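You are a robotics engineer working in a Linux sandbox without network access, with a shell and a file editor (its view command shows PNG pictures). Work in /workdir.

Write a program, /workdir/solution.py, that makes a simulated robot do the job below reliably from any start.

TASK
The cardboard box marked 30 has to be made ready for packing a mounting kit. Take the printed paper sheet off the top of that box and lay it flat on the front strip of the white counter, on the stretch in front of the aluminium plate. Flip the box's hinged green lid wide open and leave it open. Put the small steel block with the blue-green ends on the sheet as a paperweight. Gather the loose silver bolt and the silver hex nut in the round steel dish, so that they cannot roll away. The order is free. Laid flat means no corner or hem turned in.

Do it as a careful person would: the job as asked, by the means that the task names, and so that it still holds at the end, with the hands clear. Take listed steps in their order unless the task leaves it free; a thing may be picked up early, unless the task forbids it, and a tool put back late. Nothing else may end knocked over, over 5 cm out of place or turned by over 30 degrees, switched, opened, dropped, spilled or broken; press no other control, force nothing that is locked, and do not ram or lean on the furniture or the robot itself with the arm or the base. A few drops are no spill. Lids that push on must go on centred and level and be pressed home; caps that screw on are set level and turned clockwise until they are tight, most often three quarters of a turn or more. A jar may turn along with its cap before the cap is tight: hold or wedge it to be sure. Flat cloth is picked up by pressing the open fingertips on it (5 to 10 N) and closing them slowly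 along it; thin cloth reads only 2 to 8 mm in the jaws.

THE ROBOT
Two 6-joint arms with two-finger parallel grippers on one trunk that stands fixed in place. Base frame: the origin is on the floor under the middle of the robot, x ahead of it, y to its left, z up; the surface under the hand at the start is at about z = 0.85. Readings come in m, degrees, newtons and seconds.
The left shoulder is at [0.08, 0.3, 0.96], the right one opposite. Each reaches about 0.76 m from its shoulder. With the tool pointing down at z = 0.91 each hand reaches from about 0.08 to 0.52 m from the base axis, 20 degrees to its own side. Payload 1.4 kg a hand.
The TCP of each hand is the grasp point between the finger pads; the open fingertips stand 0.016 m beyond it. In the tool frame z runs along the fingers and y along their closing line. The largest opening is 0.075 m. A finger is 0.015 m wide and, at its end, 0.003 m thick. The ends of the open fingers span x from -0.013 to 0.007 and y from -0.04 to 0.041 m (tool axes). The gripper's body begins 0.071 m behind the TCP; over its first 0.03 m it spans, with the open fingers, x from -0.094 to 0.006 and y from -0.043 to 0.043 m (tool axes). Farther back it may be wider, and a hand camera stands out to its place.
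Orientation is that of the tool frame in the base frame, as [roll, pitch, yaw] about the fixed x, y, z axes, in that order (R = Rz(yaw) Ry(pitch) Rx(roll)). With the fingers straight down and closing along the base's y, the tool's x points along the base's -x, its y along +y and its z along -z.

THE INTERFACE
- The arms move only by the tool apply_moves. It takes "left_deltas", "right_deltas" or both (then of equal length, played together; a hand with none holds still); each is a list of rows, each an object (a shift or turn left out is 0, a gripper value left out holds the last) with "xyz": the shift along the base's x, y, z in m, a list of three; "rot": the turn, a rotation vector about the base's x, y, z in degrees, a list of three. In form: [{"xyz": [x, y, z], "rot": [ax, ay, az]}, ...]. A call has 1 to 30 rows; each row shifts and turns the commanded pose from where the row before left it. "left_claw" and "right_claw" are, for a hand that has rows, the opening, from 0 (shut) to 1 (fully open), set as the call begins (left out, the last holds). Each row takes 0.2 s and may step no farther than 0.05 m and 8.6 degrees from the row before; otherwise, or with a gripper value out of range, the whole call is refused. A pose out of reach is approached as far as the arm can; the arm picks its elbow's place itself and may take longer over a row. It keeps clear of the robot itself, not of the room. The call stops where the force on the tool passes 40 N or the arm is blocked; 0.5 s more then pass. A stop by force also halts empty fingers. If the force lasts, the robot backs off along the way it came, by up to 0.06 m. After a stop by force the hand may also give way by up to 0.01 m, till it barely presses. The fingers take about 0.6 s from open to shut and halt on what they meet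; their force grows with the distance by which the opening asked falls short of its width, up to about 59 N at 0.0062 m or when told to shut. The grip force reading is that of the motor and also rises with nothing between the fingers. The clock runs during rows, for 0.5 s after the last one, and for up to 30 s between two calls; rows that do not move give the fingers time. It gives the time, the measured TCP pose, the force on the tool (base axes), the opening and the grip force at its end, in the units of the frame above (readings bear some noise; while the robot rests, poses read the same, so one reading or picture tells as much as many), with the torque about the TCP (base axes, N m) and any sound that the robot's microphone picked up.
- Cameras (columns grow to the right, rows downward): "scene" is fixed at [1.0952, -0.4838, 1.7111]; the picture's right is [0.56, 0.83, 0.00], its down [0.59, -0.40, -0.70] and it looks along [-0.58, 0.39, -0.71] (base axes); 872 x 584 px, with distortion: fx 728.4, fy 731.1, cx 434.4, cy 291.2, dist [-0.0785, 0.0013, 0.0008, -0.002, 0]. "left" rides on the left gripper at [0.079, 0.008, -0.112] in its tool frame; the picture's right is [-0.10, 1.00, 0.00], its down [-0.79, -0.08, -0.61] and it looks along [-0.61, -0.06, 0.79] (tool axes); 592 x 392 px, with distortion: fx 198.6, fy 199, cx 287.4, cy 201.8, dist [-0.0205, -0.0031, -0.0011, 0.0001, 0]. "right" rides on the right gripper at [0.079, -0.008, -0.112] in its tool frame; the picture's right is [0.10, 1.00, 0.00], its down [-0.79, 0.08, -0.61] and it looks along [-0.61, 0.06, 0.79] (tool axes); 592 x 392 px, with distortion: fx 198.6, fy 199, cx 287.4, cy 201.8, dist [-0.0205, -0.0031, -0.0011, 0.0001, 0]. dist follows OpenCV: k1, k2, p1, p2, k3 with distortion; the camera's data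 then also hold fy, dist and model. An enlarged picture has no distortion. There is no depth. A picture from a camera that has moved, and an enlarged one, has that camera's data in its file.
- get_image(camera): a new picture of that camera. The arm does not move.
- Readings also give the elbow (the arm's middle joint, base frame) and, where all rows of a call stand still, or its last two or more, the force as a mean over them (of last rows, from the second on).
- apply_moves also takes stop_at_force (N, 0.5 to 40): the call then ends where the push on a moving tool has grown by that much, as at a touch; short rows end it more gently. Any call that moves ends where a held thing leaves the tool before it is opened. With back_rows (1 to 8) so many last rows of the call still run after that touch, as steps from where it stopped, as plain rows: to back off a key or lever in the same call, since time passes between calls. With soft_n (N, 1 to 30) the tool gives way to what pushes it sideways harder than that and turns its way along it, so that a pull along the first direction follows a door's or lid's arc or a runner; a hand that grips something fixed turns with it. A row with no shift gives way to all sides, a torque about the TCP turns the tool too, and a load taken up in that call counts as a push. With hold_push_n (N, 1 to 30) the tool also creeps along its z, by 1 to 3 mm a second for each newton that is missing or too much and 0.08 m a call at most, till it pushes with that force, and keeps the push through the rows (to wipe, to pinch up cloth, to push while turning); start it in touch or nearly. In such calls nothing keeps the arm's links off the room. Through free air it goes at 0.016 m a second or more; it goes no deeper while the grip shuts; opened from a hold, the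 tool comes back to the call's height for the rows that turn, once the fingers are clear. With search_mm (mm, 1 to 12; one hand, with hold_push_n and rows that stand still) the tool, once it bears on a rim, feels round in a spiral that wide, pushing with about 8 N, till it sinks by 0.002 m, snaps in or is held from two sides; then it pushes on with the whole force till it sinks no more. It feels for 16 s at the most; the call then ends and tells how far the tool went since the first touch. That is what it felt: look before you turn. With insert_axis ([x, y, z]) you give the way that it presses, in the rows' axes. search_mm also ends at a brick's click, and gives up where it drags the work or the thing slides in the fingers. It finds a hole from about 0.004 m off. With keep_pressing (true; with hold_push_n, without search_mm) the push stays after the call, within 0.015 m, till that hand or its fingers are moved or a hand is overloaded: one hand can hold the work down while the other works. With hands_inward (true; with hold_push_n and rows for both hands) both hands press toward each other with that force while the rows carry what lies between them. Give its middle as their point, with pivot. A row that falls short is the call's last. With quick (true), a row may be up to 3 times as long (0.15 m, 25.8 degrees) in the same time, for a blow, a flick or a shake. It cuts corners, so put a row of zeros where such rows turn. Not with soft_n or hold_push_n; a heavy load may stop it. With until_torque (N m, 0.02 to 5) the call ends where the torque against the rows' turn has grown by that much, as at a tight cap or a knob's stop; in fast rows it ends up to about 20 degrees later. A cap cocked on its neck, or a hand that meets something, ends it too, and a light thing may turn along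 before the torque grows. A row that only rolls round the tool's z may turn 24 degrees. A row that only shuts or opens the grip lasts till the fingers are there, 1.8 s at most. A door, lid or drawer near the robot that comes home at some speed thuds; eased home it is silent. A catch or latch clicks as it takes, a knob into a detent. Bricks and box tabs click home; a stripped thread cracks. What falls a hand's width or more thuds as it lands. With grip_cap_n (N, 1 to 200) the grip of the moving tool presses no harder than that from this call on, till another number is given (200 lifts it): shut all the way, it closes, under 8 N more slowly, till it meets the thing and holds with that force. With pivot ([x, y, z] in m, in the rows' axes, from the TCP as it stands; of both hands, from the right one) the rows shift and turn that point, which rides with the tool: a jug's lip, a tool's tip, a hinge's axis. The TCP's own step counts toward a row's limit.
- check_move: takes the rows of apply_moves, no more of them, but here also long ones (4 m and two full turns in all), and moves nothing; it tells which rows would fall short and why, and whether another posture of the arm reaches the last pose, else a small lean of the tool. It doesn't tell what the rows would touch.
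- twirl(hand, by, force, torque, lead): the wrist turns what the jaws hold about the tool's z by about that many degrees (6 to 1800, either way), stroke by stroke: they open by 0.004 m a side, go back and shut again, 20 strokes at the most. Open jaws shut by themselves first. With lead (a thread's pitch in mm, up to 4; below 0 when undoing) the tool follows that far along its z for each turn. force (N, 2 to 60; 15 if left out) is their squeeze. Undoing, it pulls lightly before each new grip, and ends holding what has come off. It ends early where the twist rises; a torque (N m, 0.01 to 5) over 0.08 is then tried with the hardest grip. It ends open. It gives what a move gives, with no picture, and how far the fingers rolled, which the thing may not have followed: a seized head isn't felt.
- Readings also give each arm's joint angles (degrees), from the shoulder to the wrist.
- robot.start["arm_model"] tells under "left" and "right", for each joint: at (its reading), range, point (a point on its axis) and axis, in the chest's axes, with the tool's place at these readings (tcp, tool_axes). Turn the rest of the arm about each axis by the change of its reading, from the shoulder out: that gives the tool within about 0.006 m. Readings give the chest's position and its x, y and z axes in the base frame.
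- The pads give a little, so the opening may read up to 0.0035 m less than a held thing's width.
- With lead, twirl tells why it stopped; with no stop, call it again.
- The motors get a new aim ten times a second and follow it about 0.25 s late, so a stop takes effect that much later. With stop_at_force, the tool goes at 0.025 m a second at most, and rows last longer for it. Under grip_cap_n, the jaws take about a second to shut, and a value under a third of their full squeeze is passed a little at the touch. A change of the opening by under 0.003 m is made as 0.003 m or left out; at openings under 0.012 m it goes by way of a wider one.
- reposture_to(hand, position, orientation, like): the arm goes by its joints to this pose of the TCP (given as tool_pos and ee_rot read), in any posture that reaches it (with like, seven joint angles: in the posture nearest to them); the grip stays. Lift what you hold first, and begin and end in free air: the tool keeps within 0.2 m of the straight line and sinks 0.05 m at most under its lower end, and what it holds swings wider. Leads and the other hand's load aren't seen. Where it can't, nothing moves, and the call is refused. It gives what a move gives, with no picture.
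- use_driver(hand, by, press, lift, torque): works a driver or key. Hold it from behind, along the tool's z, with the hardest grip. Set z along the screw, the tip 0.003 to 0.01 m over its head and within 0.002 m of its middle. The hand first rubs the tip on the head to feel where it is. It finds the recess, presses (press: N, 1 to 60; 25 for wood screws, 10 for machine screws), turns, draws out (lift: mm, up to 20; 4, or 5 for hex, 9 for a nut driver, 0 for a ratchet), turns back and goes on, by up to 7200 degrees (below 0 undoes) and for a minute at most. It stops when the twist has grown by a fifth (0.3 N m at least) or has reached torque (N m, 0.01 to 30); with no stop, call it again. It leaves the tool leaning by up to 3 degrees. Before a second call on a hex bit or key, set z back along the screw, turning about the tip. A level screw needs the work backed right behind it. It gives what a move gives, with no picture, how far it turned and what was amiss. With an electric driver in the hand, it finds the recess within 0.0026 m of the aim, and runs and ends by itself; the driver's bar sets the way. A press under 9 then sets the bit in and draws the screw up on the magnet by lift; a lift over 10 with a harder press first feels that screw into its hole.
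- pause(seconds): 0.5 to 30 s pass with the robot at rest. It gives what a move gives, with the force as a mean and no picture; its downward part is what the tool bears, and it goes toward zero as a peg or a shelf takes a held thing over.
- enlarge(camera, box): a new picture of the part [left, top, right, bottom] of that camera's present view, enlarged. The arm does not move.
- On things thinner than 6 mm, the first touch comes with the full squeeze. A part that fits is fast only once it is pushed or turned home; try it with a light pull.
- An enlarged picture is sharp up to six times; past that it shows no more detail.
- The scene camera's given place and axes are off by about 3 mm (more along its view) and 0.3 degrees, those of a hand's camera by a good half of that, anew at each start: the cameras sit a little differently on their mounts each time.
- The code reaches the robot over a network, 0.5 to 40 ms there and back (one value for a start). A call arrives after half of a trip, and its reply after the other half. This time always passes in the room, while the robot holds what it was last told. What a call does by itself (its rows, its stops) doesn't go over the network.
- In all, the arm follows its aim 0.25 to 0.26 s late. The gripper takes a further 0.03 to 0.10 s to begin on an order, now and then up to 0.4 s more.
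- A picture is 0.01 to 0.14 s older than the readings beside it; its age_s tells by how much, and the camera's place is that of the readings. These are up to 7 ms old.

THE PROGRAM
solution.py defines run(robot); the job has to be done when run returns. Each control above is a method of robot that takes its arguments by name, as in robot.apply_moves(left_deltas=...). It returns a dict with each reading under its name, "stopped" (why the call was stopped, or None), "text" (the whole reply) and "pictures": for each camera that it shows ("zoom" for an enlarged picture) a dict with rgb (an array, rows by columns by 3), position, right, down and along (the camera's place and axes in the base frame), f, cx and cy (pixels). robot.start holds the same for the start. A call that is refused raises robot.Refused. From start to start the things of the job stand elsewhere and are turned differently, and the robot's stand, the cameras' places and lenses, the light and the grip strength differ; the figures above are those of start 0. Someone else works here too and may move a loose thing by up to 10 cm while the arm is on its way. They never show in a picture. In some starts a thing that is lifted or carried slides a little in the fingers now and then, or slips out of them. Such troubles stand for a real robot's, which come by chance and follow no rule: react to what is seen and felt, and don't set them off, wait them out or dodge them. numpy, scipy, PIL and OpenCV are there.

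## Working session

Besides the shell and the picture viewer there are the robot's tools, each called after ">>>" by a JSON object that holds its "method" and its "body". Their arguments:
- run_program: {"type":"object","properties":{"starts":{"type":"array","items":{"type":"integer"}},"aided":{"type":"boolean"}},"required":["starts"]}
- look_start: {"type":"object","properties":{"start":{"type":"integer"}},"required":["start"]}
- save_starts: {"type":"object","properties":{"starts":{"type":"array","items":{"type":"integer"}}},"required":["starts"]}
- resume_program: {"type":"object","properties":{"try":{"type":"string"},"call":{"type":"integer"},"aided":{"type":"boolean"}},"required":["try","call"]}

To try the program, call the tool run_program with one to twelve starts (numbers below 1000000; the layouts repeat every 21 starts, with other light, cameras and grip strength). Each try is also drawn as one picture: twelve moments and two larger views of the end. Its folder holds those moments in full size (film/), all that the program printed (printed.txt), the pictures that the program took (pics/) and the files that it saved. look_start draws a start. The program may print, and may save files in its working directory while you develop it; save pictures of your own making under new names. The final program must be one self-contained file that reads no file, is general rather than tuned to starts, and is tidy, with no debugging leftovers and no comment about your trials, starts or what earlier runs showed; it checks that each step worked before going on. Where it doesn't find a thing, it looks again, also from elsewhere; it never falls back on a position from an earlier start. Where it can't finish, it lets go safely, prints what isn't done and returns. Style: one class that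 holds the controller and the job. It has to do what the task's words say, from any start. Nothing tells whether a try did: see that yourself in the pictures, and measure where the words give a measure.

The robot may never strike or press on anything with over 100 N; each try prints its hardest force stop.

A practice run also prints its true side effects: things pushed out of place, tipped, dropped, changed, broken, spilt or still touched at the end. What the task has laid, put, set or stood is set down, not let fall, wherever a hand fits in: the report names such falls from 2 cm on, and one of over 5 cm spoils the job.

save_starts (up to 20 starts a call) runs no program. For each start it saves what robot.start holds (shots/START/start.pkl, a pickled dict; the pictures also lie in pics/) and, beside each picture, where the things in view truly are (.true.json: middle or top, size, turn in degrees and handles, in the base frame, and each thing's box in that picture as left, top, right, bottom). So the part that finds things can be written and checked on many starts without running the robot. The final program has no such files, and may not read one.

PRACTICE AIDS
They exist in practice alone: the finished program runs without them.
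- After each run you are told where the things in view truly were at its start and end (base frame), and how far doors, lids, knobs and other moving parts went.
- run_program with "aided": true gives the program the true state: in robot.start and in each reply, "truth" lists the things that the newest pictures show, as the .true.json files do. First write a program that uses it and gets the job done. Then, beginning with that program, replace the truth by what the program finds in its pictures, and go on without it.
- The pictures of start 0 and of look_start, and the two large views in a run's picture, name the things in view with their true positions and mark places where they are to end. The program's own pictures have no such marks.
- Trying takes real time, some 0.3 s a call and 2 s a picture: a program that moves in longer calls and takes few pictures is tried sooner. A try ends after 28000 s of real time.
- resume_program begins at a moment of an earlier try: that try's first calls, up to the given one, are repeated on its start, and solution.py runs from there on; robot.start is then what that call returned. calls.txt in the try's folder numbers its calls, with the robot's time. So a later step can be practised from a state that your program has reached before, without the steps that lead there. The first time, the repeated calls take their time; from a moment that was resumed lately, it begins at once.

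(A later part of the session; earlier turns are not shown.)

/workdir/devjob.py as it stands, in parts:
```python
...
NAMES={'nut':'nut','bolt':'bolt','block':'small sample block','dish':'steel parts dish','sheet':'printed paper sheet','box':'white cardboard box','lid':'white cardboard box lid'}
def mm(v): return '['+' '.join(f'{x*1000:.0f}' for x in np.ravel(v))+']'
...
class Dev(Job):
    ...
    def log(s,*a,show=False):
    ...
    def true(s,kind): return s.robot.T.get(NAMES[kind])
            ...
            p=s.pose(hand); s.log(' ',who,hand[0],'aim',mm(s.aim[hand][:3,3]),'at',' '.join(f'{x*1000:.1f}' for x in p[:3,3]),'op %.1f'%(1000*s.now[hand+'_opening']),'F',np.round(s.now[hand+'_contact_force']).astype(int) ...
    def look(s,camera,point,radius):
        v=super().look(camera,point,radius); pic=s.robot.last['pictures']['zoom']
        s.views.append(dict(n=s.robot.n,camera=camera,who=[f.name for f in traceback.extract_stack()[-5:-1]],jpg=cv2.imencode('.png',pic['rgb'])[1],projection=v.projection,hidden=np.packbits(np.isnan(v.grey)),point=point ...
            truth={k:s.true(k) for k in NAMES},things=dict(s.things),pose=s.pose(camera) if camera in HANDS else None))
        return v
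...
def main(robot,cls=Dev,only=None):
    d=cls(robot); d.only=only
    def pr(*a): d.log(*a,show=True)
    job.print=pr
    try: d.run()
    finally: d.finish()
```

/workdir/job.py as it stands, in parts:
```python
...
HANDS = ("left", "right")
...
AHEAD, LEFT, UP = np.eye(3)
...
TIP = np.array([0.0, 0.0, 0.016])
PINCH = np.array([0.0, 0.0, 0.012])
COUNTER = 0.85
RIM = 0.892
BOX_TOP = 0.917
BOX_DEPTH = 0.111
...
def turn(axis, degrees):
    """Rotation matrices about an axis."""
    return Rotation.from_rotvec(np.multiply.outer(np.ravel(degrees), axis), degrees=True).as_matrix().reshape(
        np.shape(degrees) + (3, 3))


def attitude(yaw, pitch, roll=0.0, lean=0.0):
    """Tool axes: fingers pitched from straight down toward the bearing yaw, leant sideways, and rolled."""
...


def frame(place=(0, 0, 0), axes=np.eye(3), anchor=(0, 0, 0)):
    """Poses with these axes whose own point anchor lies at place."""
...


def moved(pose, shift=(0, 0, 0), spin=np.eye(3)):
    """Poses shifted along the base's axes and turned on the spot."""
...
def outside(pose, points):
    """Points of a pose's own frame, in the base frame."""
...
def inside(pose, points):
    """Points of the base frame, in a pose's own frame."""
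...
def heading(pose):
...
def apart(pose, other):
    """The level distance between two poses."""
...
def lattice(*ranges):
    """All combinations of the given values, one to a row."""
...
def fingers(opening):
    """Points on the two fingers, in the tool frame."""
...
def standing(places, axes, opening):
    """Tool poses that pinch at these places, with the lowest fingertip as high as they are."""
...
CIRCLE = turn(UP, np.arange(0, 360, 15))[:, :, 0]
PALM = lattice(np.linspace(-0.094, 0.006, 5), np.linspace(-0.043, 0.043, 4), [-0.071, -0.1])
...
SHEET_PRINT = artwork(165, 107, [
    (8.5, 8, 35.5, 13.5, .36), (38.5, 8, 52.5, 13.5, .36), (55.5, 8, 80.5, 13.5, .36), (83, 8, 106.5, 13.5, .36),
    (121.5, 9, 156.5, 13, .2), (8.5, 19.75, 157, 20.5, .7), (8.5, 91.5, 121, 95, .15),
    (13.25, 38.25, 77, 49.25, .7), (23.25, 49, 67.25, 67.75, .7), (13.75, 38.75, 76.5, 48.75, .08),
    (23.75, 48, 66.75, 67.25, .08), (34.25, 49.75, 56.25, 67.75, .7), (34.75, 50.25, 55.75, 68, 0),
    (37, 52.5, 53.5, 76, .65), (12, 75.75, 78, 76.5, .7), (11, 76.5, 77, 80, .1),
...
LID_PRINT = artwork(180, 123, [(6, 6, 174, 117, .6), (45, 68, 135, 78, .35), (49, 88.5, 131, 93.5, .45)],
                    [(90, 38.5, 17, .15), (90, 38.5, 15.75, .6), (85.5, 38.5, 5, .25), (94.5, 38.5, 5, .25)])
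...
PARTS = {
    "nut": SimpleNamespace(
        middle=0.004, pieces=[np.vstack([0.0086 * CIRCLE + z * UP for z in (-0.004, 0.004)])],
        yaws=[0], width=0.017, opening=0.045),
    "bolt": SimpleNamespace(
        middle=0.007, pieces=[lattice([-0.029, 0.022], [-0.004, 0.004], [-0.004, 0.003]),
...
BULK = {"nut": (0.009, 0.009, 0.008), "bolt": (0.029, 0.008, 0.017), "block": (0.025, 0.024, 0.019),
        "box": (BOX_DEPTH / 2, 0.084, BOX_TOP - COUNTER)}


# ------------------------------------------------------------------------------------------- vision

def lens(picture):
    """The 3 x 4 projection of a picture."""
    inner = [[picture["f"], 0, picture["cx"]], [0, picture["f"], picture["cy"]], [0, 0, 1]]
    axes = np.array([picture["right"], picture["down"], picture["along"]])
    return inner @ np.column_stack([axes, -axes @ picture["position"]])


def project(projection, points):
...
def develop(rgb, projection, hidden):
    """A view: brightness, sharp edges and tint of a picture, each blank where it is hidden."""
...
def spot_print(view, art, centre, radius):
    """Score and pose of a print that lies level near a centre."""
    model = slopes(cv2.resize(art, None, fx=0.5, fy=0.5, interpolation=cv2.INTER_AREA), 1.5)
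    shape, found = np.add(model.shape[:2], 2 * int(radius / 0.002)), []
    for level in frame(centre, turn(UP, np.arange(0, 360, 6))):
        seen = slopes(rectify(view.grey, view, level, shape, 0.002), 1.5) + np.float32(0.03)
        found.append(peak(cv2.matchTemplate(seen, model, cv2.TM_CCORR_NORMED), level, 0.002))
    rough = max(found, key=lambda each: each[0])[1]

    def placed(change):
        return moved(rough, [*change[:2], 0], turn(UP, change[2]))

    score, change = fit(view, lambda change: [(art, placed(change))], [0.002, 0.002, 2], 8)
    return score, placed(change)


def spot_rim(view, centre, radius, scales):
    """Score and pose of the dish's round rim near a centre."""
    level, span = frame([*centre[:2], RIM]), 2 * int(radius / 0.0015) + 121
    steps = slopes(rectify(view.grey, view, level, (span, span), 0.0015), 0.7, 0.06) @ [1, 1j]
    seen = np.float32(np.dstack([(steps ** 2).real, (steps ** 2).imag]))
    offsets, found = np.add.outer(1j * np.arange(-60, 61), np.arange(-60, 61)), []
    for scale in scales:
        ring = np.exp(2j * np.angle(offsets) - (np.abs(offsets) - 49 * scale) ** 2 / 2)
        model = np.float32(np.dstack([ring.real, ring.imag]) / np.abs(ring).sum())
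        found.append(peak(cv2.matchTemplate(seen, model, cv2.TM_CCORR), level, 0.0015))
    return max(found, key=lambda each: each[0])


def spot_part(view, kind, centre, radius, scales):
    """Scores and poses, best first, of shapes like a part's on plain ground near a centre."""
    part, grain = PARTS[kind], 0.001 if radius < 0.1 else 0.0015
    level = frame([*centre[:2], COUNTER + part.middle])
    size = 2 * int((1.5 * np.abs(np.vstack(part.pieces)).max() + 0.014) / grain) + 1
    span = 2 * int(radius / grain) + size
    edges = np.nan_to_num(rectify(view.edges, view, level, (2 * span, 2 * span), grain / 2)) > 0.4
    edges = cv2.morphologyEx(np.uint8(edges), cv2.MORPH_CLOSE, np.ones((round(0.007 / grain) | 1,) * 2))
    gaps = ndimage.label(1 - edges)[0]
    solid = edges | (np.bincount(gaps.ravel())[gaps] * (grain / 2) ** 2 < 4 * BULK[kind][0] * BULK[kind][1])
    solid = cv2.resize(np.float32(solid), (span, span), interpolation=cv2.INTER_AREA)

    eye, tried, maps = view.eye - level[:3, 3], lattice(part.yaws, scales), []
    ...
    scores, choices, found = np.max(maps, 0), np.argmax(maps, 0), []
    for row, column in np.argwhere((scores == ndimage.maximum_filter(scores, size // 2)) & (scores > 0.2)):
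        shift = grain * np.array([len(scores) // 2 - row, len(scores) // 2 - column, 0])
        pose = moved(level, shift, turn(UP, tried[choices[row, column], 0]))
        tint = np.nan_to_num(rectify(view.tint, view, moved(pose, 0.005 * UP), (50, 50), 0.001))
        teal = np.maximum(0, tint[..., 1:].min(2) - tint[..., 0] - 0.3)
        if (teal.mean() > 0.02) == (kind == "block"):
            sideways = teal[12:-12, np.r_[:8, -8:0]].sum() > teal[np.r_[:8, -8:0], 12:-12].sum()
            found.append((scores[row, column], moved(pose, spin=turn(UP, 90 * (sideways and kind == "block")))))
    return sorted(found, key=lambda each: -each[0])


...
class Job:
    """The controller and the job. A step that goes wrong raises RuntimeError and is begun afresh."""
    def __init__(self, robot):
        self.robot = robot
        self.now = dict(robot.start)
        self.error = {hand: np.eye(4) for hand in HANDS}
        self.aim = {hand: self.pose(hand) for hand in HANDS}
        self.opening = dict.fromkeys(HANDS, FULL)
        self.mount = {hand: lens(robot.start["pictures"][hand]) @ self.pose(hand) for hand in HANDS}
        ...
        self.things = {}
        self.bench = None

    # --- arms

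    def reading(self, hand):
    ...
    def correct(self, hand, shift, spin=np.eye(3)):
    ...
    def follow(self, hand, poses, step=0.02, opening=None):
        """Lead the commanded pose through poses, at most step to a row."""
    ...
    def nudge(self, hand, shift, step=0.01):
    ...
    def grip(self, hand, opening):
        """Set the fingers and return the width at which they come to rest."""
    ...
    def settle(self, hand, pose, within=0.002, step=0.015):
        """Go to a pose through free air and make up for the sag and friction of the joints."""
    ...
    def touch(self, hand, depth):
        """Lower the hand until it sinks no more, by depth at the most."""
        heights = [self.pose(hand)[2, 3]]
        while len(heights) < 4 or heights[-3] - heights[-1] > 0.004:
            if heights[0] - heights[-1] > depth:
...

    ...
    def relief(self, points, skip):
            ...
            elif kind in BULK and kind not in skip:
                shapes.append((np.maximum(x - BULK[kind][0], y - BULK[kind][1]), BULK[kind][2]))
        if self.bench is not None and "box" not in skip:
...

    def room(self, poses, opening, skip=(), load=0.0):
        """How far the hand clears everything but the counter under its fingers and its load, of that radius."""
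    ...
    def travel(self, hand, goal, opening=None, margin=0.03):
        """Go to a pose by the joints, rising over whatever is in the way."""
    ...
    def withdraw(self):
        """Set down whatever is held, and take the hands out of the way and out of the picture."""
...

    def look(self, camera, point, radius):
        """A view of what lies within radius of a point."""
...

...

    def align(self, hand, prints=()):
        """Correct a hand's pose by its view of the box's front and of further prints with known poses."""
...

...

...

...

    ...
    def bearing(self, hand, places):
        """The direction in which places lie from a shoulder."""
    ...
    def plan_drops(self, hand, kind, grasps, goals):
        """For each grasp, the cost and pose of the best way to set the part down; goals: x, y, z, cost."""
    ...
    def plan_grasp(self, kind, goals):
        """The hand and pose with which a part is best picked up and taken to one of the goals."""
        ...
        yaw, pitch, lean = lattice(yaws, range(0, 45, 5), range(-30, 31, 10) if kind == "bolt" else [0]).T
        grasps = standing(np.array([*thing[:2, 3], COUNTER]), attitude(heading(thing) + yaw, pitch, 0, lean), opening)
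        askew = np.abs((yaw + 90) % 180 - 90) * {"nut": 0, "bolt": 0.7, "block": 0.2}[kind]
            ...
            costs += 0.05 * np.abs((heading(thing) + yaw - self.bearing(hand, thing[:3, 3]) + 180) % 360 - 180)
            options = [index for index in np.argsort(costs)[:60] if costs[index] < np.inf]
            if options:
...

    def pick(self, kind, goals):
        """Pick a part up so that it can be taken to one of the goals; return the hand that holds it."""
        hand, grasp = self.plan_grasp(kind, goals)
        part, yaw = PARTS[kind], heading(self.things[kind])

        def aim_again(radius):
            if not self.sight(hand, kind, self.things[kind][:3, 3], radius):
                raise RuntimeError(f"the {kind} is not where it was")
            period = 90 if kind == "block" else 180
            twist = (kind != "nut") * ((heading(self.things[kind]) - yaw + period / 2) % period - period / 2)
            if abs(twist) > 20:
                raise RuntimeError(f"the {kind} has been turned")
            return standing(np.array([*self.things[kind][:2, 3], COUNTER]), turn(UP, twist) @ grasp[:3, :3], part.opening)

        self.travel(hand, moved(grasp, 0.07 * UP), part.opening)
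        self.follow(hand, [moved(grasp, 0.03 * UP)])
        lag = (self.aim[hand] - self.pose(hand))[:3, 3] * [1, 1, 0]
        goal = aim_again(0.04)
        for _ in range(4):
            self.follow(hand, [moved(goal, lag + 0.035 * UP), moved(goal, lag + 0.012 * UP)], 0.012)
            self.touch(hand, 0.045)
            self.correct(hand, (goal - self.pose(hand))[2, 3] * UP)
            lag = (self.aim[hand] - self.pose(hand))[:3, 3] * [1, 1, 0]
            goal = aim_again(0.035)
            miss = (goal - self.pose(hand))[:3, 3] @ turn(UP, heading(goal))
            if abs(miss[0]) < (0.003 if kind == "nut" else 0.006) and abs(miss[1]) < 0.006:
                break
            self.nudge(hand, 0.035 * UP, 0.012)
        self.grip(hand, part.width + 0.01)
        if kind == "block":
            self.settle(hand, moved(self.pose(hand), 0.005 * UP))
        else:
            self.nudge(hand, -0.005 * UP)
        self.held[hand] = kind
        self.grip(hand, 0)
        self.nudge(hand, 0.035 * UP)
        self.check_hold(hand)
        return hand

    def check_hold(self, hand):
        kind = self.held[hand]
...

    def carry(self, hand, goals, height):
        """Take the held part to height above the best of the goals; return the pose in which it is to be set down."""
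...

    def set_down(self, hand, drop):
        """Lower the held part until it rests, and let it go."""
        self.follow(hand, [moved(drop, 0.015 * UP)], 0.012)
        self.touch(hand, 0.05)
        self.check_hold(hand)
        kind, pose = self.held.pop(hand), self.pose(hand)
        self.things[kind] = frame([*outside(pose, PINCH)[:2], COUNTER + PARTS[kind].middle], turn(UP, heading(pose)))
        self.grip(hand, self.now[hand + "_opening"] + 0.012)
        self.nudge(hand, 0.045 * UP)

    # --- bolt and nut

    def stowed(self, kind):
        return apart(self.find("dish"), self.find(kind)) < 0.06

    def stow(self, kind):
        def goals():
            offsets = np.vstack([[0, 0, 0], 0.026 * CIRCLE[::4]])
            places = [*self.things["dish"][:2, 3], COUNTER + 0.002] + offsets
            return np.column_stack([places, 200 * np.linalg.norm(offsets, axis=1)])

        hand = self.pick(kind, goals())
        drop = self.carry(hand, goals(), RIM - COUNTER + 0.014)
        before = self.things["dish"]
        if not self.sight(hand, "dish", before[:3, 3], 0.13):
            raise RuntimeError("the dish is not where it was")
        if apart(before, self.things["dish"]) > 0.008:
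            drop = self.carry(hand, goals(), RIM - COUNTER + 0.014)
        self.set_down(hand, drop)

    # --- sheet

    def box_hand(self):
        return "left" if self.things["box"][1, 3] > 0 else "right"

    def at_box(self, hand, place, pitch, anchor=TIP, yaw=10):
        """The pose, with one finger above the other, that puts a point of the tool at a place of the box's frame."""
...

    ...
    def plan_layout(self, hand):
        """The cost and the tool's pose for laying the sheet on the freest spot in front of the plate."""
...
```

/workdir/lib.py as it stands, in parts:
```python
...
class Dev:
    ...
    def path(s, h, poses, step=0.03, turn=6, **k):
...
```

View /workdir/start0/pics/000_scene.png

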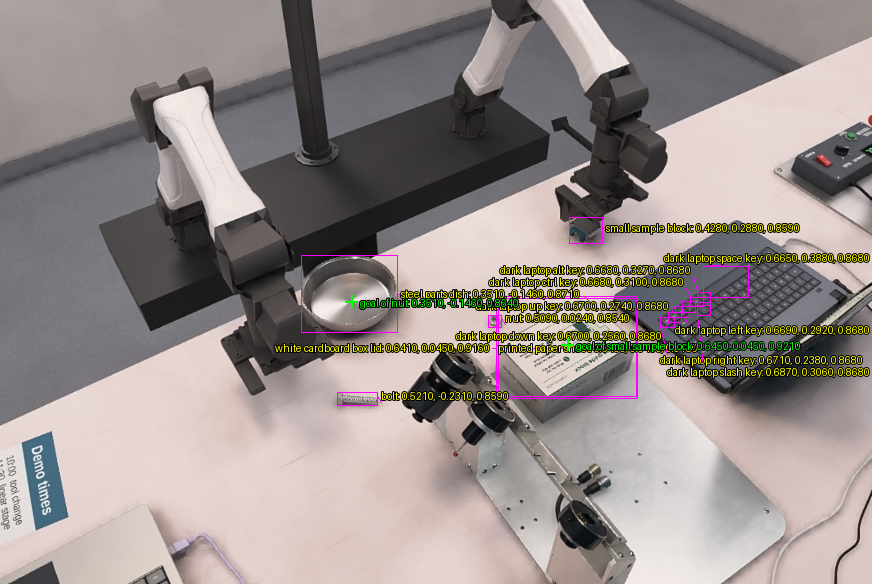

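```bash
cd /workdir
python - <<'E'
import re
s=open('job.py').read()
def rep(a,b,n=1):
    global s
    assert s.count(a)>=1,a
    assert n!=1 or s.count(a)==1,(s.count(a),a)
    s=s.replace(a,b)
rep('''    return Rotation.from_rotvec(np.multiply.outer(np.ravel(degrees), axis), degrees=True).as_matrix().reshape(
        np.shape(degrees) + (3, 3))
''','''    cross, angles = np.cross(np.eye(3), axis), np.radians(degrees)[..., None, None]
    return np.eye(3) + np.sin(angles) * cross + (1 - np.cos(angles)) * (cross @ cross)
''')
rep('RIM = 0.892\n','DISH_FLOOR, RIM = 0.864, 0.892\n')
# touch
rep('while len(heights) < 4 or heights[-3] - heights[-1] > 0.004:','while len(heights) < 4 or heights[-3] - heights[-1] > 0.0018:')
rep('''                shapes.append((np.maximum(x - BULK[kind][0], y - BULK[kind][1]), BULK[kind][2]))''',
'''                top = BOX_TOP if kind == "box" else pose[2, 3] + BULK[kind][2]
                shapes.append((np.maximum(x - BULK[kind][0], y - BULK[kind][1]), top - COUNTER))''')
# spot_part: poses at the base
rep('''    level = frame([*centre[:2], COUNTER + part.middle])
''','''    level = frame(centre + part.middle * UP)
''')
rep('''            found.append((scores[row, column], moved(pose, spin=turn(UP, 90 * (sideways and kind == "block")))))''',
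'''            found.append((scores[row, column], moved(pose, -part.middle * UP, turn(UP, 90 * (sideways and kind == "block")))))''')
a=s.index('    def look(self, camera, point, radius):'); b=s.index('    def align(self, hand, prints=()):')
s=s[:a]+'''    def look(self, camera, point, radius, screens=()):
        """A view of what lies within radius of a point; blank behind the camera's own hand and these convex screens."""
        wide = self.robot.start["pictures"][camera]
        size = np.array(wide["rgb"].shape[1::-1])
        projection = self.mount[camera] @ np.linalg.inv(self.pose(camera)) if camera in HANDS else lens(wide)
        share = np.clip(2 * radius * wide["f"] / max(projection[2] @ [*point, 1], 0.01) / size[1], 1 / 6, 1)
        corner = np.clip(project(projection, point) - share * size / 2, 0, (1 - share) * size)
        box = [int(value) for value in (*corner, *(corner + share * size))]
        picture = self.robot.enlarge(camera=camera, box=box)["pictures"]["zoom"]
        projection, hidden = lens(picture), np.zeros(picture["rgb"].shape[:2], np.uint8)
        if camera in HANDS:
            projection = projection @ self.reading(camera) @ np.linalg.inv(self.pose(camera))
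            screens = [*screens, *(outside(self.pose(camera), piece) for piece in (*fingers(self.now[camera + "_opening"]), PALM))]
        for screen in screens:
            padded = (screen[:, None] + 0.003 * lattice(*[(-1, 1)] * 3)).reshape(-1, 3)
            if (padded @ projection[2, :3] + projection[2, 3]).min() > 0.005:
                cv2.fillConvexPoly(hidden, cv2.convexHull(np.int32(project(projection, padded))), 1)
        return develop(picture["rgb"], projection, hidden > 0)

    def glimpse(self, camera, kind, centre, radius):
        """Scores and poses, best first, of what looks like a thing within radius of a centre."""
        centre = np.array([*centre[:2], {"dish": RIM, "sheet": COUNTER, "box": BOX_TOP}.get(kind, centre[2])])
        if kind in PARTS:
            screened = [other for other in OUTLINES if other in self.things and (centre[2] < DISH_FLOOR or other != "dish")]
            screens = [outside(self.things[other], OUTLINES[other]) for other in screened if camera == "scene"]
            view = self.look(camera, centre + 0.007 * UP, radius + 0.025, screens)
            return spot_part(view, kind, centre, radius, [0.86, 0.93, 1, 1.08, 1.16] if camera in HANDS else [1])
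        view = self.look(camera, centre, radius + 0.08)
        if kind == "dish":
            return [spot_rim(view, centre, radius, np.arange(0.84, 1.17, 0.02) if camera in HANDS else [1])]
        if kind == "box":
            return ranked(spot_print(view, art, centre, radius) for art in (SHEET_PRINT, LID_PRINT))
        return ranked(spot_print(view, SHEET_PRINT, [*centre[:2], z + 0.001], radius) for z in (COUNTER, BOX_TOP))

    def sight(self, camera, kind, centre, radius):
        """Look closely for a thing; note where it is and tell whether it was seen."""
        for score, pose in self.glimpse(camera, kind, centre, radius)[:1]:
            if score > 0.45:
                self.things[kind] = pose
                return True
        return False

    def lookouts(self, kind):
        """Cameras, places and radii to search with; a hand is taken to its lookout before it is named."""
        middle = frame([0.65, 0, COUNTER]) if self.bench is None else frame([*self.bench[:2, 3], COUNTER])
        for lanes in ((0.08, -0.2, 0.36), (-0.48, 0.64)) if kind in PARTS else ([0], [-0.28], [0.28], [-0.56], [0.56]):
            yield "scene", [outside(middle, [-0.17, y, 0]) for y in lanes], 0.19
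        centres = [outside(middle, [-0.15, y, 0]) for y in (-0.1, -0.3, -0.5, 0.1, 0.3, 0.5)]
        if kind in self.lost:
            centres.append(np.array([*self.things["dish"][:2, 3], DISH_FLOOR]))
        for centre in centres:
            hand = "left" if centre[1] > 0 else "right"
            if self.busy - {hand}:
                self.withdraw()
            self.travel(hand, frame(np.array([*centre[:2], 0.97]), attitude(self.bearing(hand, centre), 25)))
            yield hand, [centre], 0.05 if centre[2] > COUNTER else 0.13

    def credible(self, kind, finds):
        """Finds, best first, with less trust in those on other parts, among the gear or where a hand found nothing."""
        def doubt(pose):
            if kind not in PARTS:
                return 0
            taken = any(apart(pose, self.things[other]) < 0.015 for other in PARTS if other != kind and other in self.things)
            depth = inside(self.bench, pose[:3, 3])[0]
            return 0.3 * taken + 0.15 * (not -0.34 < depth < -0.075) + 0.1 * sum(apart(pose, spot) < 0.02 for spot in self.blanks[kind])

        return ranked((score - doubt(pose), pose) for score, pose in finds)

    def find(self, kind):
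        """Look for a thing where it was last seen, then all along the counter, then from above it."""
        if kind in self.things and self.sight("scene", kind, self.things[kind][:3, 3], 0.03):
            return self.things[kind]
        self.things.pop(kind, None)
        for camera, centres, radius in self.lookouts(kind):
            rough = self.credible(kind, [each for centre in centres for each in self.glimpse(camera, kind, centre, radius)])
            close = [each for score, pose in rough[:3] if score > max(0.2, rough[0][0] - 0.2)
                     for each in self.glimpse(camera, kind, pose[:3, 3], 0.015)[:1]]
            for score, pose in self.credible(kind, close)[:1]:
                if score > 0.45:
                    self.things[kind] = pose
                    self.withdraw()
                    return pose
        raise RuntimeError(f"the {kind} is nowhere to be seen")

'''+s[b:]
rep('''def lens(picture):''','''def ranked(finds):
    """Pairs of a score and a pose, best first."""
    return sorted(finds, key=lambda each: -each[0])


def lens(picture):''')
rep('    return sorted(found, key=lambda each: -each[0])\n','    return ranked(found)\n')
rep('rough = max(found, key=lambda each: each[0])[1]','rough = ranked(found)[0][1]')
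rep('    return max(found, key=lambda each: each[0])\n','    return ranked(found)[0]\n')
rep('''        "box": (BOX_DEPTH / 2, 0.084, BOX_TOP - COUNTER)}
''','''        "box": (BOX_DEPTH / 2, 0.084, BOX_TOP - COUNTER)}
OUTLINES = {"box": lattice([-BOX_DEPTH / 2, BOX_DEPTH / 2], [-0.084, 0.084], [COUNTER - BOX_TOP, 0.002]),
            "dish": np.vstack([0.074 * CIRCLE, 0.066 * CIRCLE + (COUNTER - RIM) * UP])}
''')
rep('''        self.bench = None

''','''        self.blanks = {kind: [] for kind in PARTS}
        self.lost = set()
        self.bench = None

''')
a=s.index('    def pick(self, kind, goals):'); b=s.index('    def carry(self, hand, goals, height):')
s=s[:a]+'''    def pick(self, kind, goals):
        """Pick a part up so that it can be taken to one of the goals; return the hand that holds it."""
        hand, grasp = self.plan_grasp(kind, goals)
        part, planned = PARTS[kind], self.things[kind]

        def aim_again():
            """The grasp as the hand's camera sees it, what the hand misses it by, and what the command leads by."""
            if not self.sight(hand, kind, self.things[kind][:3, 3], 0.04):
                self.blanks[kind].append(planned)
                del self.things[kind]
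                raise RuntimeError(f"the {kind} is not where it was")
            period = 90 if kind == "block" else 180
            twist = (kind != "nut") * ((heading(self.things[kind]) - heading(planned) + period / 2) % period - period / 2)
            if abs(twist) > 20 or apart(planned, self.things[kind]) > 0.05:
                raise RuntimeError(f"the {kind} has been moved")
            goal = standing(self.things[kind][:3, 3], turn(UP, twist) @ grasp[:3, :3], part.opening)
            miss = np.abs((goal - self.pose(hand))[:3, 3] @ turn(UP, heading(goal)))
            return goal, miss[:2], (self.aim[hand] - self.pose(hand))[:3, 3] * [1, 1, 0]

        self.travel(hand, moved(grasp, 0.07 * UP), part.opening)
        goal, lead = grasp, 0
        for _ in range(7):
            self.follow(hand, [moved(self.aim[hand], (goal - self.aim[hand])[2, 3] * UP + 0.04 * UP),
                               moved(goal, lead + (0.022 + BULK[kind][2]) * UP)], 0.012)
            goal, miss, lead = aim_again()
            if np.all(miss < [0.018, 0.01]):
                self.follow(hand, [moved(goal, lead + (0.016 + BULK[kind][2]) * UP), moved(goal, lead + 0.008 * UP)], 0.012)
                self.touch(hand, 0.045)
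                self.correct(hand, (goal - self.pose(hand))[2, 3] * UP)
                goal, miss, lead = aim_again()
                if np.all(miss < [0.003 if kind == "nut" else 0.006, 0.006]):
                    break
        else:
            raise RuntimeError(f"the fingers do not come down round the {kind}")
        self.grip(hand, part.width + 0.01)
        if kind == "block":
            self.settle(hand, moved(self.pose(hand), 0.005 * UP))
        self.held[hand] = kind
        self.grip(hand, 0)
        self.nudge(hand, 0.04 * UP)
        self.check_hold(hand)
        return hand

    def check_hold(self, hand):
        kind = self.held[hand]
        if self.now[hand + "_opening"] < (0.5 * PARTS[kind].width if kind in PARTS else 0.0004):
            self.lost.add(kind)
            raise RuntimeError(f"the {kind} is not between the fingers")

'''+s[b:]
rep('''        self.things[kind] = frame([*outside(pose, PINCH)[:2], COUNTER + PARTS[kind].middle], turn(UP, heading(pose)))
''','''        ground = outside(drop, np.vstack(fingers(PARTS[kind].width)))[:, 2].min()
        self.things[kind] = frame([*outside(pose, PINCH)[:2], ground], turn(UP, heading(pose)))
''')
rep('''        self.touch(hand, 0.05)
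        self.check_hold(hand)
''','''        self.touch(hand, 0.05)
        self.check_hold(hand)
        if (self.pose(hand) - drop)[2, 3] > 0.018:
            self.nudge(hand, 0.03 * UP)
            return False
''')
rep('''        self.nudge(hand, 0.045 * UP)

    # --- bolt''','''        self.nudge(hand, 0.05 * UP)
        return True

    # --- bolt''')
rep('"""Lower the held part until it rests, and let it go."""','"""Lower the held part until it rests and, if that is at the right height, let it go; tell whether it was."""')
a=s.index('    def stowed(self, kind):'); b=s.index('    # --- sheet')
s=s[:a]+'''    def stowed(self, kind):
        """Whether a part has been felt or seen to rest on the dish's floor."""
        self.find("dish")
        if kind not in self.things or self.things[kind][2, 3] < DISH_FLOOR - 0.005:
            self.find(kind)
        return self.things[kind][2, 3] > DISH_FLOOR - 0.005

    def stow(self, kind):
        def goals():
            offsets = np.vstack([[0, 0, 0], (0.03 if kind == "nut" else 0.014) * CIRCLE[::4]])
            places = [*self.things["dish"][:2, 3], DISH_FLOOR] + offsets
            return np.column_stack([places, 200 * np.linalg.norm(offsets, axis=1)])

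        hand = self.pick(kind, goals())
        for _ in range(5):
            drop = self.carry(hand, goals(), RIM - DISH_FLOOR + 0.016)
            before = self.things["dish"]
            if not self.sight(hand, "dish", before[:3, 3], 0.13):
                raise RuntimeError("the dish is not where it was")
            if apart(before, self.things["dish"]) < 0.008 and self.set_down(hand, drop):
                return
        raise RuntimeError(f"the {kind} does not go into the dish")

'''+s[b:]
rep('standing(np.array([*thing[:2, 3], COUNTER]), attitude(heading(thing)','standing(thing[:3, 3], attitude(heading(thing)')
rep('np.argsort(costs)[:60]','np.argsort(costs)[:40]')
open('job.py','w').write(s)
s=open('devjob.py').read()
rep('def look(s,camera,point,radius):\n        v=super().look(camera,point,radius)','def look(s,camera,point,radius,screens=()):\n        v=super().look(camera,point,radius,screens)')
open('devjob.py','w').write(s)
E
cat > t_plan.py <<'E'
import pickle,json,time,sys,glob
from types import SimpleNamespace
import job; from job import *
from devjob import NAMES,mm
def make(n):
    st=pickle.load(open(f'shots/{n}/start.pkl','rb')); j=Job(SimpleNamespace(start=st))
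    T={}
    for f in glob.glob(f'shots/{n}/pics/*.true.json')+glob.glob(f'shots/{n}/*.true.json'):
        d=json.load(open(f)); 
        for t in (d if isinstance(d,list) else d.get('things',[])): T[t['name']]=t
    for k,z in (('nut',COUNTER),('bolt',COUNTER),('block',COUNTER),('dish',RIM),('sheet',BOX_TOP)):
        if NAMES[k] in T: t=T[NAMES[k]]; j.things[k]=frame([*t['centre'][:2],z],turn(UP,t.get('yaw',0) if k!='sheet' else 0))
    j.things['box']=j.bench=j.things['sheet']
    return j
if __name__=='__main__':
  for n in (0,3,4,5,6,7,8,9,10,11,12,14,15,16,18,19):
    j=make(n); out=f'{n} box{mm(j.bench[:2,3])} dish{mm(j.things["dish"][:2,3])}'; t0=time.time()
    for k in ('bolt','nut'):
        if k not in j.things: out+=' no '+k; continue
        offsets = np.vstack([[0, 0, 0], (0.03 if k == "nut" else 0.014) * CIRCLE[::4]])
        goals=np.column_stack([[*j.things["dish"][:2, 3], DISH_FLOOR] + offsets, 200 * np.linalg.norm(offsets, axis=1)])
        try:
            h,g=j.plan_grasp(k,goals); c,d=j.plan_drops(h,k,g[None],goals)
            out+=f' | {k}{mm(g[:2,3])} {h[0]} tilt{np.degrees(np.arccos(-g[2,2])):.0f} lean{np.degrees(np.arcsin(g[2,1])):.0f} room{1000*j.room(g,PARTS[k].opening,[k]):.0f} drop{c[0]:.0f}'
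            j.things[k]=frame([*d[0][:2,3],DISH_FLOOR],turn(UP,heading(d[0])))
        except RuntimeError as e: out+=f' | {e}'
    h=j.box_hand(); c,l=j.plan_layout(h); ctr=outside(l,TIP)+.032*AHEAD; out+=f' | lay {h[0]} {c:.0f} {mm(ctr[:2]-j.bench[:2,3])}'
    if 'block' in j.things:
        try:
            h,g=j.plan_grasp('block',np.array([[*ctr[:2],COUNTER+.005,0]])); out+=f' | block{mm(g[:2,3])} {h[0]} tilt{np.degrees(np.arccos(-g[2,2])):.0f}'
        except RuntimeError as e: out+=f' | {e}'
    print(out,f'{time.time()-t0:.1f}s')
E
python t_plan.py
```

```text
0 box[645 45] dish[351 -146] | bolt[519 -230] r tilt10 lean-10 room59 drop0 | nut[503 26] l tilt30 lean0 room54 drop8 | lay l 3 [-220 -9] | block[428 288] l tilt0 1.5s
3 box[645 45] dish[355 -207] | bolt[519 -194] r tilt10 lean-10 room82 drop0 | nut[530 34] r tilt35 lean0 room42 drop10 | lay l 1 [-220 -19] | block[377 217] l tilt5 1.5s
4 box[695 145] dish[411 -57] | bolt[576 -60] r tilt35 lean0 room42 drop0 | nut[435 115] l tilt10 lean0 room86 drop14 | lay l 1 [-220 -19] | block[556 419] l tilt25 1.6s
5 box[695 195] dish[409 -150] | bolt[546 -60] r tilt27 lean10 room28 drop0 | nut[415 96] r tilt25 lean0 room66 drop8 | lay l 1 [-220 -19] | block[385 465] l tilt5 1.9s
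6 box[645 45] dish[337 -105] | bolt[511 -278] r tilt10 lean0 room81 drop0 | nut[534 -146] r tilt25 lean0 room34 drop42 | lay l 9 [-210 21] | block[467 219] l tilt0 1.5s
7 box[645 45] dish[352 -192] | bolt[505 -150] r tilt10 lean0 room48 drop0 | nut[526 -80] r tilt25 lean0 room66 drop8 | lay l 1 [-220 -19] | block[402 396] l tilt0 1.6s
8 box[695 -105] dish[420 -460] | bolt[580 -436] r tilt30 lean0 room54 drop0 | nut[491 -177] r tilt15 lean0 room84 drop6 | lay r 1 [-220 -21] | block[514 135] l tilt35 1.5s
9 box[695 -105] dish[463 -477] | bolt[472 -295] r tilt0 lean0 room87 drop2 | nut[510 -232] r tilt15 lean0 room84 drop7 | lay r 1 [-220 -21] | block[370 196] l tilt35 1.4s
10 box[695 145] dish[407 -50] | bolt[586 -55] r tilt30 lean-30 room18 drop6 | nut[496 130] l tilt20 lean0 room77 drop6 | lay l 3 [-220 -9] | block[527 505] l tilt20 1.5s
11 box[695 145] dish[445 -226] | bolt[500 -63] r tilt10 lean-10 room70 drop0 | nut[429 31] r tilt15 lean0 room84 drop6 | lay l 1 [-220 -19] | block[480 452] l tilt5 1.8s
12 box[695 95] dish[419 -280] | bolt[441 -115] r tilt5 lean0 room65 drop0 | nut[500 60] r tilt35 lean0 room42 drop12 | lay l 1 [-220 -19] | block[568 363] l tilt20 1.6s
14 box[645 45] dish[467 -303] | bolt[481 -163] r tilt5 lean0 room59 drop0 | nut[446 -92] r tilt15 lean0 room84 drop22 | lay l 1 [-220 -19] | block[490 172] l tilt0 1.7s
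15 box[645 45] dish[383 -310] | bolt[421 -118] r tilt0 lean0 room87 drop0 | nut[487 11] r tilt30 lean0 room54 drop24 | lay l 1 [-220 -19] | block[502 347] l tilt0 1.9s
16 box[695 95] dish[458 -279] | bolt[566 -19] r tilt30 lean30 room65 drop3 | nut[457 56] r tilt25 lean0 room66 drop16 | lay l 1 [-220 -19] | block[403 207] l tilt10 1.8s
18 box[695 95] dish[425 -202] | bolt[572 -225] r tilt20 lean0 room76 drop0 | nut[505 -33] r tilt30 lean0 room54 drop8 | lay l 1 [-220 -19] | block[402 213] l tilt10 1.6s
19 box[645 45] dish[453 -151] | bolt[491 -274] r tilt5 lean0 room75 drop0 | nut[447 -34] r tilt15 lean0 room46 drop6 | lay l 3 [-220 -9] | block[419 254] l tilt0 1.7s
```

```bash
cd /workdir && python - <<'E'
import json,glob
f=glob.glob('shots/0/**/*scene*.true.json',recursive=True)[0]
d=json.load(open(f))
for t in (d if isinstance(d,list) else d['things']):
    if 'box' in t['name'] or 'sheet' in t['name']: print(t)
E
ls runs/013_start0 runs/013_start0/pics | head -40; grep -n "lid" lib.py | head
```

```text
{'name': 'printed paper sheet', 'centre': [0.645, 0.045, 0.918], 'corners': [[0.699, -0.037, 0.918], [0.698, 0.128, 0.919], [0.591, 0.128, 0.918], [0.592, -0.037, 0.92]], 'top_z': 0.92, 'own_corners': [[0.591, 0.128, 0.918], [0.592, -0.037, 0.92], [0.699, -0.037, 0.918], [0.698, 0.128, 0.919]], 'lies_open': 1.0, 'box': [498, 298, 636, 396]}
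{'name': 'white cardboard box lid', 'centre': [0.641, 0.045, 0.916], 'handles': [[0.592, 0.045, 0.917]], 'moves': 'turns', 'axis': [0.0, 1.0, 0.0], 'pivot': [0.701, 0.046, 0.918], 'now': -0.0, 'shut_open': [0.0, 165.0], 'box': [496, 296, 637, 398]}
runs/013_start0:
calls.txt
film
film.png
pics
printed.txt
solution.py

runs/013_start0/pics:
122_left.json
122_left.png
130_scene.json
130_scene.png
131_zoom.json
131_zoom.png
133_zoom.json
133_zoom.png
136_zoom.json
136_zoom.png
138_zoom.json
138_zoom.png
140_zoom.json
140_zoom.png
142_zoom.json
142_zoom.png
145_zoom.json
145_zoom.png
147_zoom.json
147_zoom.png
151_zoom.json
151_zoom.png
152_left.json
152_left.png
154_left.json
154_left.png
155_scene.json
155_scene.png
90:        a = s.truth('printed paper sheet'); b = s.truth('white cardboard box lid'); c = s.truth('white cardboard box')
91:        print('   T', tag, a and ('sheet', a['own_corners'], a['top_z'], a['lies_open']), b and ('lid', b['now'], b['pivot'], b['axis']), c and ('box', c['centre'], c['yaw'], c['tilt']))
105:    a = s.truth('printed paper sheet'); b = s.truth('white cardboard box lid'); c = s.truth('white cardboard box')
106:    print('   T', tag, a and (np.round(np.array(a['own_corners'])*1000).astype(int).tolist(), a['top_z'], a['lies_open']), b and ('lid', b['now'], b['pivot'][:2], b['axis'][0]))
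```

```bash
cd /workdir && python - <<'E'
s=open('devjob.py').read()
s=s.replace("    job.print=pr\n","""    job.print=pr
    real=job.lid_angle
    def lid(view,box):
        t=d.true('lid'); 
        try: a=real(view,box)
        except NotImplementedError: a=t['now']
        d.log('lid',a,'true',t and (t['now'],mm(t['pivot']))); return a
    job.lid_angle=lid
""")
open('devjob.py','w').write(s)
E
cat > solution.py <<'E'
import sys; sys.path.insert(0,'/workdir')
import devjob
def run(robot): devjob.main(robot)
E
```

```text
(no output)
```

>>> {"method": "run_program", "body": {"starts": [0], "aided": true}}

```text
start 0: the program ran to its end; ended at 688 s after 393 calls; force stops 0; side effects: box was pushed out of place; picture: runs/017_start0/film.png
truly, at the start (base frame, m): printed paper sheet middle [0.645, 0.045, 0.918], its own corners [[0.591, 0.128, 0.918], [0.592, -0.037, 0.92], [0.699, -0.037, 0.918], [0.698, 0.128, 0.919]], 100% lying open; counter front strip top [0.405, 0.07, 0.85], turned -90.0 degrees; white cardboard box lid middle [0.641, 0.045, 0.916], turned to -0.0 degrees (shut 0.0, open 165.0); small sample block middle [0.428, 0.288, 0.859], turned -81.0 degrees; bolt middle [0.521, -0.231, 0.859], turned 53.0 degrees; parts dish top [0.351, -0.146, 0.864], turned -12.0 degrees; nut middle [0.509, 0.024, 0.854], turned 159.0 degrees; steel parts dish middle [0.351, -0.146, 0.871], turned -12.0 degrees; dark laptop ctrl key middle [0.668, 0.31, 0.868], slid to -0.0 (shut 0.0, open 0.002); dark laptop alt key middle [0.668, 0.327, 0.868], slid to -0.0 (shut 0.0, open 0.002); dark laptop left key middle [0.669, 0.292, 0.868], slid to -0.0 (shut 0.0, open 0.002); dark laptop up key middle [0.67, 0.274, 0.868], slid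 to -0.0 (shut 0.0, open 0.002); dark laptop down key middle [0.67, 0.256, 0.868], slid to -0.0 (shut 0.0, open 0.002); dark laptop right key middle [0.671, 0.238, 0.868], slid to -0.0 (shut 0.0, open 0.002); dark laptop space key middle [0.665, 0.388, 0.868], slid to -0.0 (shut 0.0, open 0.002); dark laptop slash key middle [0.687, 0.306, 0.868], slid to -0.0 (shut 0.0, open 0.002)
truly, at the end (base frame, m): printed paper sheet middle [0.853, 0.123, 0.855], its own corners [[0.765, 0.168, 0.854], [0.847, 0.025, 0.858], [0.94, 0.078, 0.856], [0.858, 0.221, 0.85]], 100% lying open; counter front strip top [0.405, 0.07, 0.85], turned -90.0 degrees; white cardboard box lid middle [0.732, 0.032, 0.955], turned to 40.7 degrees (shut 0.0, open 165.0); small sample block middle [0.428, 0.288, 0.859], turned -81.0 degrees; bolt middle [0.355, -0.147, 0.873], turned 77.0 degrees; parts dish top [0.351, -0.146, 0.864], turned -12.0 degrees; nut middle [0.324, -0.147, 0.868], turned 112.0 degrees; dark laptop network plug middle [0.655, 0.544, 0.86], turned 2.0 degrees; dark laptop ctrl key middle [0.661, 0.504, 0.868], slid to -0.0 (shut 0.0, open 0.002); dark laptop fn key middle [0.662, 0.484, 0.868], slid to -0.0 (shut 0.0, open 0.002); dark laptop menu key middle [0.662, 0.466, 0.868], slid to -0.0 (shut 0.0, open 0.002); dark laptop shift key middle [0.68, 0.496, 0.868], slid to -0.0 (shut 0.0, open 0.002); dark laptop alt key middle [0.663, 0.448, 0.868], slid to -0.0 (shut 0.0, open 0.002); dark laptop Z key middle [0.681, 0.467, 0.868], slid to -0.0 (shut 0.0, open 0.002); dark laptop X key middle [0.682, 0.449, 0.868], slid to -0.0 (shut 0.0, open 0.002); dark laptop caps key middle [0.698, 0.501, 0.868], slid to -0.0 (shut 0.0, open 0.002)
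truly, parts that move: white cardboard box lid turns from 0 (shut) to 165 (open) degrees: -0 at the start, -0 to 44.6 on the way, 40.7 at the end; dark laptop ctrl key slides from 0 (shut) to 2 (open) mm: -0 at the start, -0 to -0 on the way, -0 at the end; dark laptop alt key slides from 0 (shut) to 2 (open) mm: -0 at the start, -0 to -0 on the way, -0 at the end; dark laptop left key slides from 0 (shut) to 2 (open) mm: -0 at the start, -0 to -0 on the way, -0 at the end; dark laptop up key slides from 0 (shut) to 2 (open) mm: -0 at the start, -0 to -0 on the way, -0 at the end; dark laptop down key slides from 0 (shut) to 2 (open) mm: -0 at the start, -0 to -0 on the way, -0 at the end; dark laptop right key slides from 0 (shut) to 2 (open) mm: -0 at the start, -0 to -0 on the way, -0 at the end; dark laptop space key slides from 0 (shut) to 2 (open) mm: -0 at the start, -0 to -0 on the way, -0 at the end
#12 grasp bolt right [519 -230 870] tilt 10 lean -10 yaw -125
#48 STEP bolt True t=64 real=128
#54 grasp nut left [501 26 867] tilt 20 lean 0 yaw 165
#96 STEP nut True t=115 real=231
#166 Starting a step afresh: the sheet does not slide.
#174 Starting a step afresh: the sheet is not where it was.
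#182 Starting a step afresh: the sheet is not where it was.
#190 Starting a step afresh: the sheet is not where it was.
#198 Starting a step afresh: the sheet is not where it was.
#201 STEP lay_sheet False t=271 real=687
#225 Starting a step afresh: the box is not where it was.
#233 Starting a step afresh: the box is not where it was.
#241 Starting a step afresh: the box is not where it was.
#249 Starting a step afresh: the box is not where it was.
#253 STEP open_lid False t=401 real=906
#275 Starting a step afresh: the sheet is nowhere to be seen.
#298 Starting a step afresh: the sheet is nowhere to be seen.
#321 Starting a step afresh: the sheet is nowhere to be seen.
#345 Starting a step afresh: the sheet is nowhere to be seen.
#369 Starting a step afresh: the sheet is nowhere to be seen.
#393 Starting a step afresh: the sheet is nowhere to be seen.
#393 STEP weight_sheet False t=688 real=1433
```

```bash
cd /workdir && cat > lg.sh <<'E'
#!/bin/bash
# lg.sh run from to [pattern to drop]
awk -v a=$2 -v b=$3 '{n=substr($1,2)+0; if(n>=a&&n<=b)print}' runs/$1*/log.txt | grep -Ev "${4:-^$}" | sed 's/  */ /g'
E
chmod +x lg.sh; ./lg.sh 017 97 174
```

```text
#97 glimpse scene sheet 0.19 0.88 [641 48 918] 1; 0.30 [604 94 851] -0 | true ('[645 45 918]', None)
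#98 glimpse scene sheet 0.015 0.85 [641 48 918] 1; 0.16 [649 37 851] 1 | true ('[645 45 918]', None)
#99 glimpse scene block 0.19 0.61 [421 292 850] 100 | true ('[428 288 859]', -81.0)
#100 glimpse scene block 0.19 | true ('[428 288 859]', -81.0)
#101 glimpse scene block 0.19 0.67 [423 290 850] 90 | true ('[428 288 859]', -81.0)
#102 glimpse scene block 0.015 0.75 [423 290 850] 100 | true ('[428 288 859]', -81.0)
#103 glimpse scene block 0.015 0.71 [423 289 850] 100 | true ('[428 288 859]', -81.0)
#104 travel l aim [517 53 964] at 519.1 45.2 933.2 op 75.0 F [-2 2 0]
#105 slide_sheet l aim [547 53 944] at 547.9 46.2 913.8 op 75.0 F [-5 4 0]
#106 align left [-9 5 1] [ 0.5 0.4 -0. ]
#107 overhang [-3] yaw 0.7 ('[645 45 918]', 1.0) [646 45 886]
#108 settle l aim [587 54 929] at 592.3 42.8 907.6 op 75.0 F [-6 3 1]
#109 settle l aim [581 67 954] at 585.6 56.4 915.7 op 75.0 F [ 4 -4 -1]
#110 slide_sheet l aim [581 67 936] at 586.5 56.3 908.4 op 75.0 F [ 2 -2 3]
#111 touch l aim [581 67 932] at 587.7 55.8 908.0 op 75.0 F [ 3 -2 1]
#112 touch l aim [581 67 928] at 588.1 55.4 907.7 op 75.0 F [ 2 -2 2]
#113 touch l aim [581 67 924] at 589.1 54.7 907.1 op 75.0 F [ 4 -3 3]
#114 slide_sheet l aim [556 67 924] at 572.4 55.8 906.0 op 75.0 F [ 5 -3 2]
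#115 slide_sheet l aim [556 67 969] at 561.5 62.5 928.4 op 75.0 F [-5 4 -3]
#116 slide_sheet l aim [547 53 944] at 553.7 44.2 921.4 op 75.0 F [2 0 3]
#117 overhang [-11] yaw -0.1 ('[654 54 918]', 1.0) [646 45 886]
#118 settle l aim [587 54 929] at 592.4 42.7 907.7 op 75.0 F [-7 4 -1]
#119 settle l aim [581 67 954] at 585.9 56.8 916.5 op 75.0 F [ 8 -5 0]
#120 slide_sheet l aim [581 67 935] at 586.3 56.8 908.4 op 75.0 F [ 3 -2 2]
#121 touch l aim [581 67 931] at 587.3 56.1 908.0 op 75.0 F [ 6 -5 2]
#122 touch l aim [581 67 927] at 588.3 55.5 907.5 op 75.0 F [ 4 -2 3]
#123 touch l aim [581 67 923] at 589.5 55.2 907.1 op 75.0 F [ 0 -1 2]
#124 slide_sheet l aim [556 67 923] at 572.9 55.8 906.0 op 75.0 F [ 6 -4 0]
#125 slide_sheet l aim [556 67 968] at 559.4 62.4 926.3 op 75.0 F [ 0 0 -2]
#126 slide_sheet l aim [547 53 944] at 552.7 44.5 921.1 op 75.0 F [-2 2 2]
#127 overhang [-4] yaw 2.3 ('[647 65 918]', 1.0) [646 45 886]
#128 settle l aim [587 54 929] at 592.3 42.5 908.2 op 75.0 F [-8 5 1]
#129 settle l aim [581 68 954] at 585.4 56.9 914.8 op 75.0 F [ 6 -4 -1]
#130 slide_sheet l aim [581 68 937] at 586.0 57.0 908.6 op 75.0 F [ 2 -3 2]
#131 touch l aim [581 68 933] at 587.1 56.2 908.0 op 75.0 F [ 2 -2 2]
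#132 touch l aim [581 68 929] at 588.3 55.6 907.2 op 75.0 F [ 2 -1 2]
#133 touch l aim [581 68 925] at 589.4 54.7 906.8 op 75.0 F [ 0 -2 2]
#134 slide_sheet l aim [556 67 925] at 571.7 56.3 905.9 op 75.0 F [ 5 -3 3]
#135 slide_sheet l aim [556 67 970] at 560.7 63.3 927.8 op 75.0 F [ 0 1 -3]
#136 slide_sheet l aim [547 53 944] at 552.8 44.7 921.2 op 75.0 F [1 0 3]
#137 overhang [3] yaw 5.1 ('[641 77 918]', 1.0) [646 45 886]
#138 settle l aim [587 54 929] at 592.4 43.0 908.0 op 75.0 F [-8 4 0]
#139 settle l aim [581 67 954] at 585.8 56.6 915.4 op 75.0 F [ 6 -5 0]
#140 slide_sheet l aim [581 67 936] at 586.6 56.4 908.5 op 75.0 F [ 5 -3 3]
#141 touch l aim [581 67 932] at 587.5 55.3 907.9 op 75.0 F [ 2 -2 2]
#142 touch l aim [581 67 928] at 588.6 55.3 907.2 op 75.0 F [ 2 -2 3]
#143 touch l aim [581 67 924] at 589.8 54.4 907.1 op 75.0 F [ 3 -3 3]
#144 slide_sheet l aim [556 67 924] at 571.5 55.3 905.7 op 75.0 F [ 5 -3 -1]
#145 slide_sheet l aim [556 67 969] at 560.0 62.3 926.8 op 75.0 F [ 1 1 -3]
#146 slide_sheet l aim [547 53 944] at 553.6 43.8 922.0 op 75.0 F [1 0 3]
#147 overhang [10] yaw 4.0 ('[634 89 918]', 1.0) [646 46 886]
#148 settle l aim [587 54 929] at 591.3 41.8 908.4 op 75.0 F [-10 6 -1]
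#149 settle l aim [582 69 953] at 586.9 57.8 914.1 op 75.0 F [ 8 -7 -2]
#150 slide_sheet l aim [582 69 937] at 588.1 57.2 908.8 op 75.0 F [ 7 -6 1]
#151 touch l aim [582 69 933] at 589.4 56.7 907.8 op 75.0 F [ 5 -5 3]
#152 touch l aim [582 69 929] at 590.1 56.1 907.3 op 75.0 F [ 4 -2 1]
#153 touch l aim [582 69 925] at 590.8 55.5 907.0 op 75.0 F [ 1 -2 2]
#154 slide_sheet l aim [556 68 925] at 570.7 56.5 905.9 op 75.0 F [ 4 -3 2]
#155 slide_sheet l aim [556 68 970] at 559.1 62.8 927.7 op 75.0 F [ 0 1 -3]
#156 slide_sheet l aim [547 53 944] at 551.8 43.4 921.8 op 75.0 F [ 2 -2 2]
#157 overhang [11] yaw 3.5 ('[633 101 918]', 1.0) [646 46 886]
#158 settle l aim [587 54 929] at 590.6 42.1 907.5 op 75.0 F [-7 4 1]
#159 settle l aim [583 68 954] at 586.4 57.6 916.0 op 75.0 F [ 4 -4 -1]
#160 slide_sheet l aim [583 68 936] at 586.7 57.5 909.1 op 75.0 F [ 3 -3 1]
#161 touch l aim [583 68 932] at 587.5 57.2 908.0 op 75.0 F [1 0 2]
#162 touch l aim [583 68 928] at 588.6 56.5 907.4 op 75.0 F [ 3 -3 2]
#163 touch l aim [583 68 924] at 589.8 56.1 907.1 op 75.0 F [ 3 -2 3]
#164 slide_sheet l aim [558 68 924] at 572.6 56.3 906.0 op 75.0 F [ 6 -4 0]
#165 slide_sheet l aim [558 68 969] at 560.7 62.0 926.0 op 75.0 F [-4 4 -2]
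#166 slide_sheet l aim [547 53 944] at 551.2 42.7 918.1 op 75.0 F [-3 4 1]
#166 Starting a step afresh: the sheet does not slide.
#167 withdraw l aim [514 59 1006] at 519.6 46.4 969.2 op 75.0 F [ 5 -4 0]
#168 travel l aim [270 360 1030] at 275.3 351.3 999.1 op 75.0 F [2 0 2]
#169 glimpse scene sheet 0.03 0.66 [625 116 918] 4; 0.16 [617 91 851] 2 | true ('[630 113 917]', None)
#170 glimpse scene block 0.03 0.75 [423 289 850] 100 | true ('[428 288 859]', -81.0)
#171 travel l aim [516 121 964] at 515.6 113.6 931.4 op 75.0 F [-3 3 0]
#172 slide_sheet l aim [546 121 944] at 544.9 113.8 912.0 op 75.0 F [-4 2 0]
#173 align left [-9 4 0] [ 0.9 0. -0.1]
#174 Starting a step afresh: the sheet is not where it was.
```

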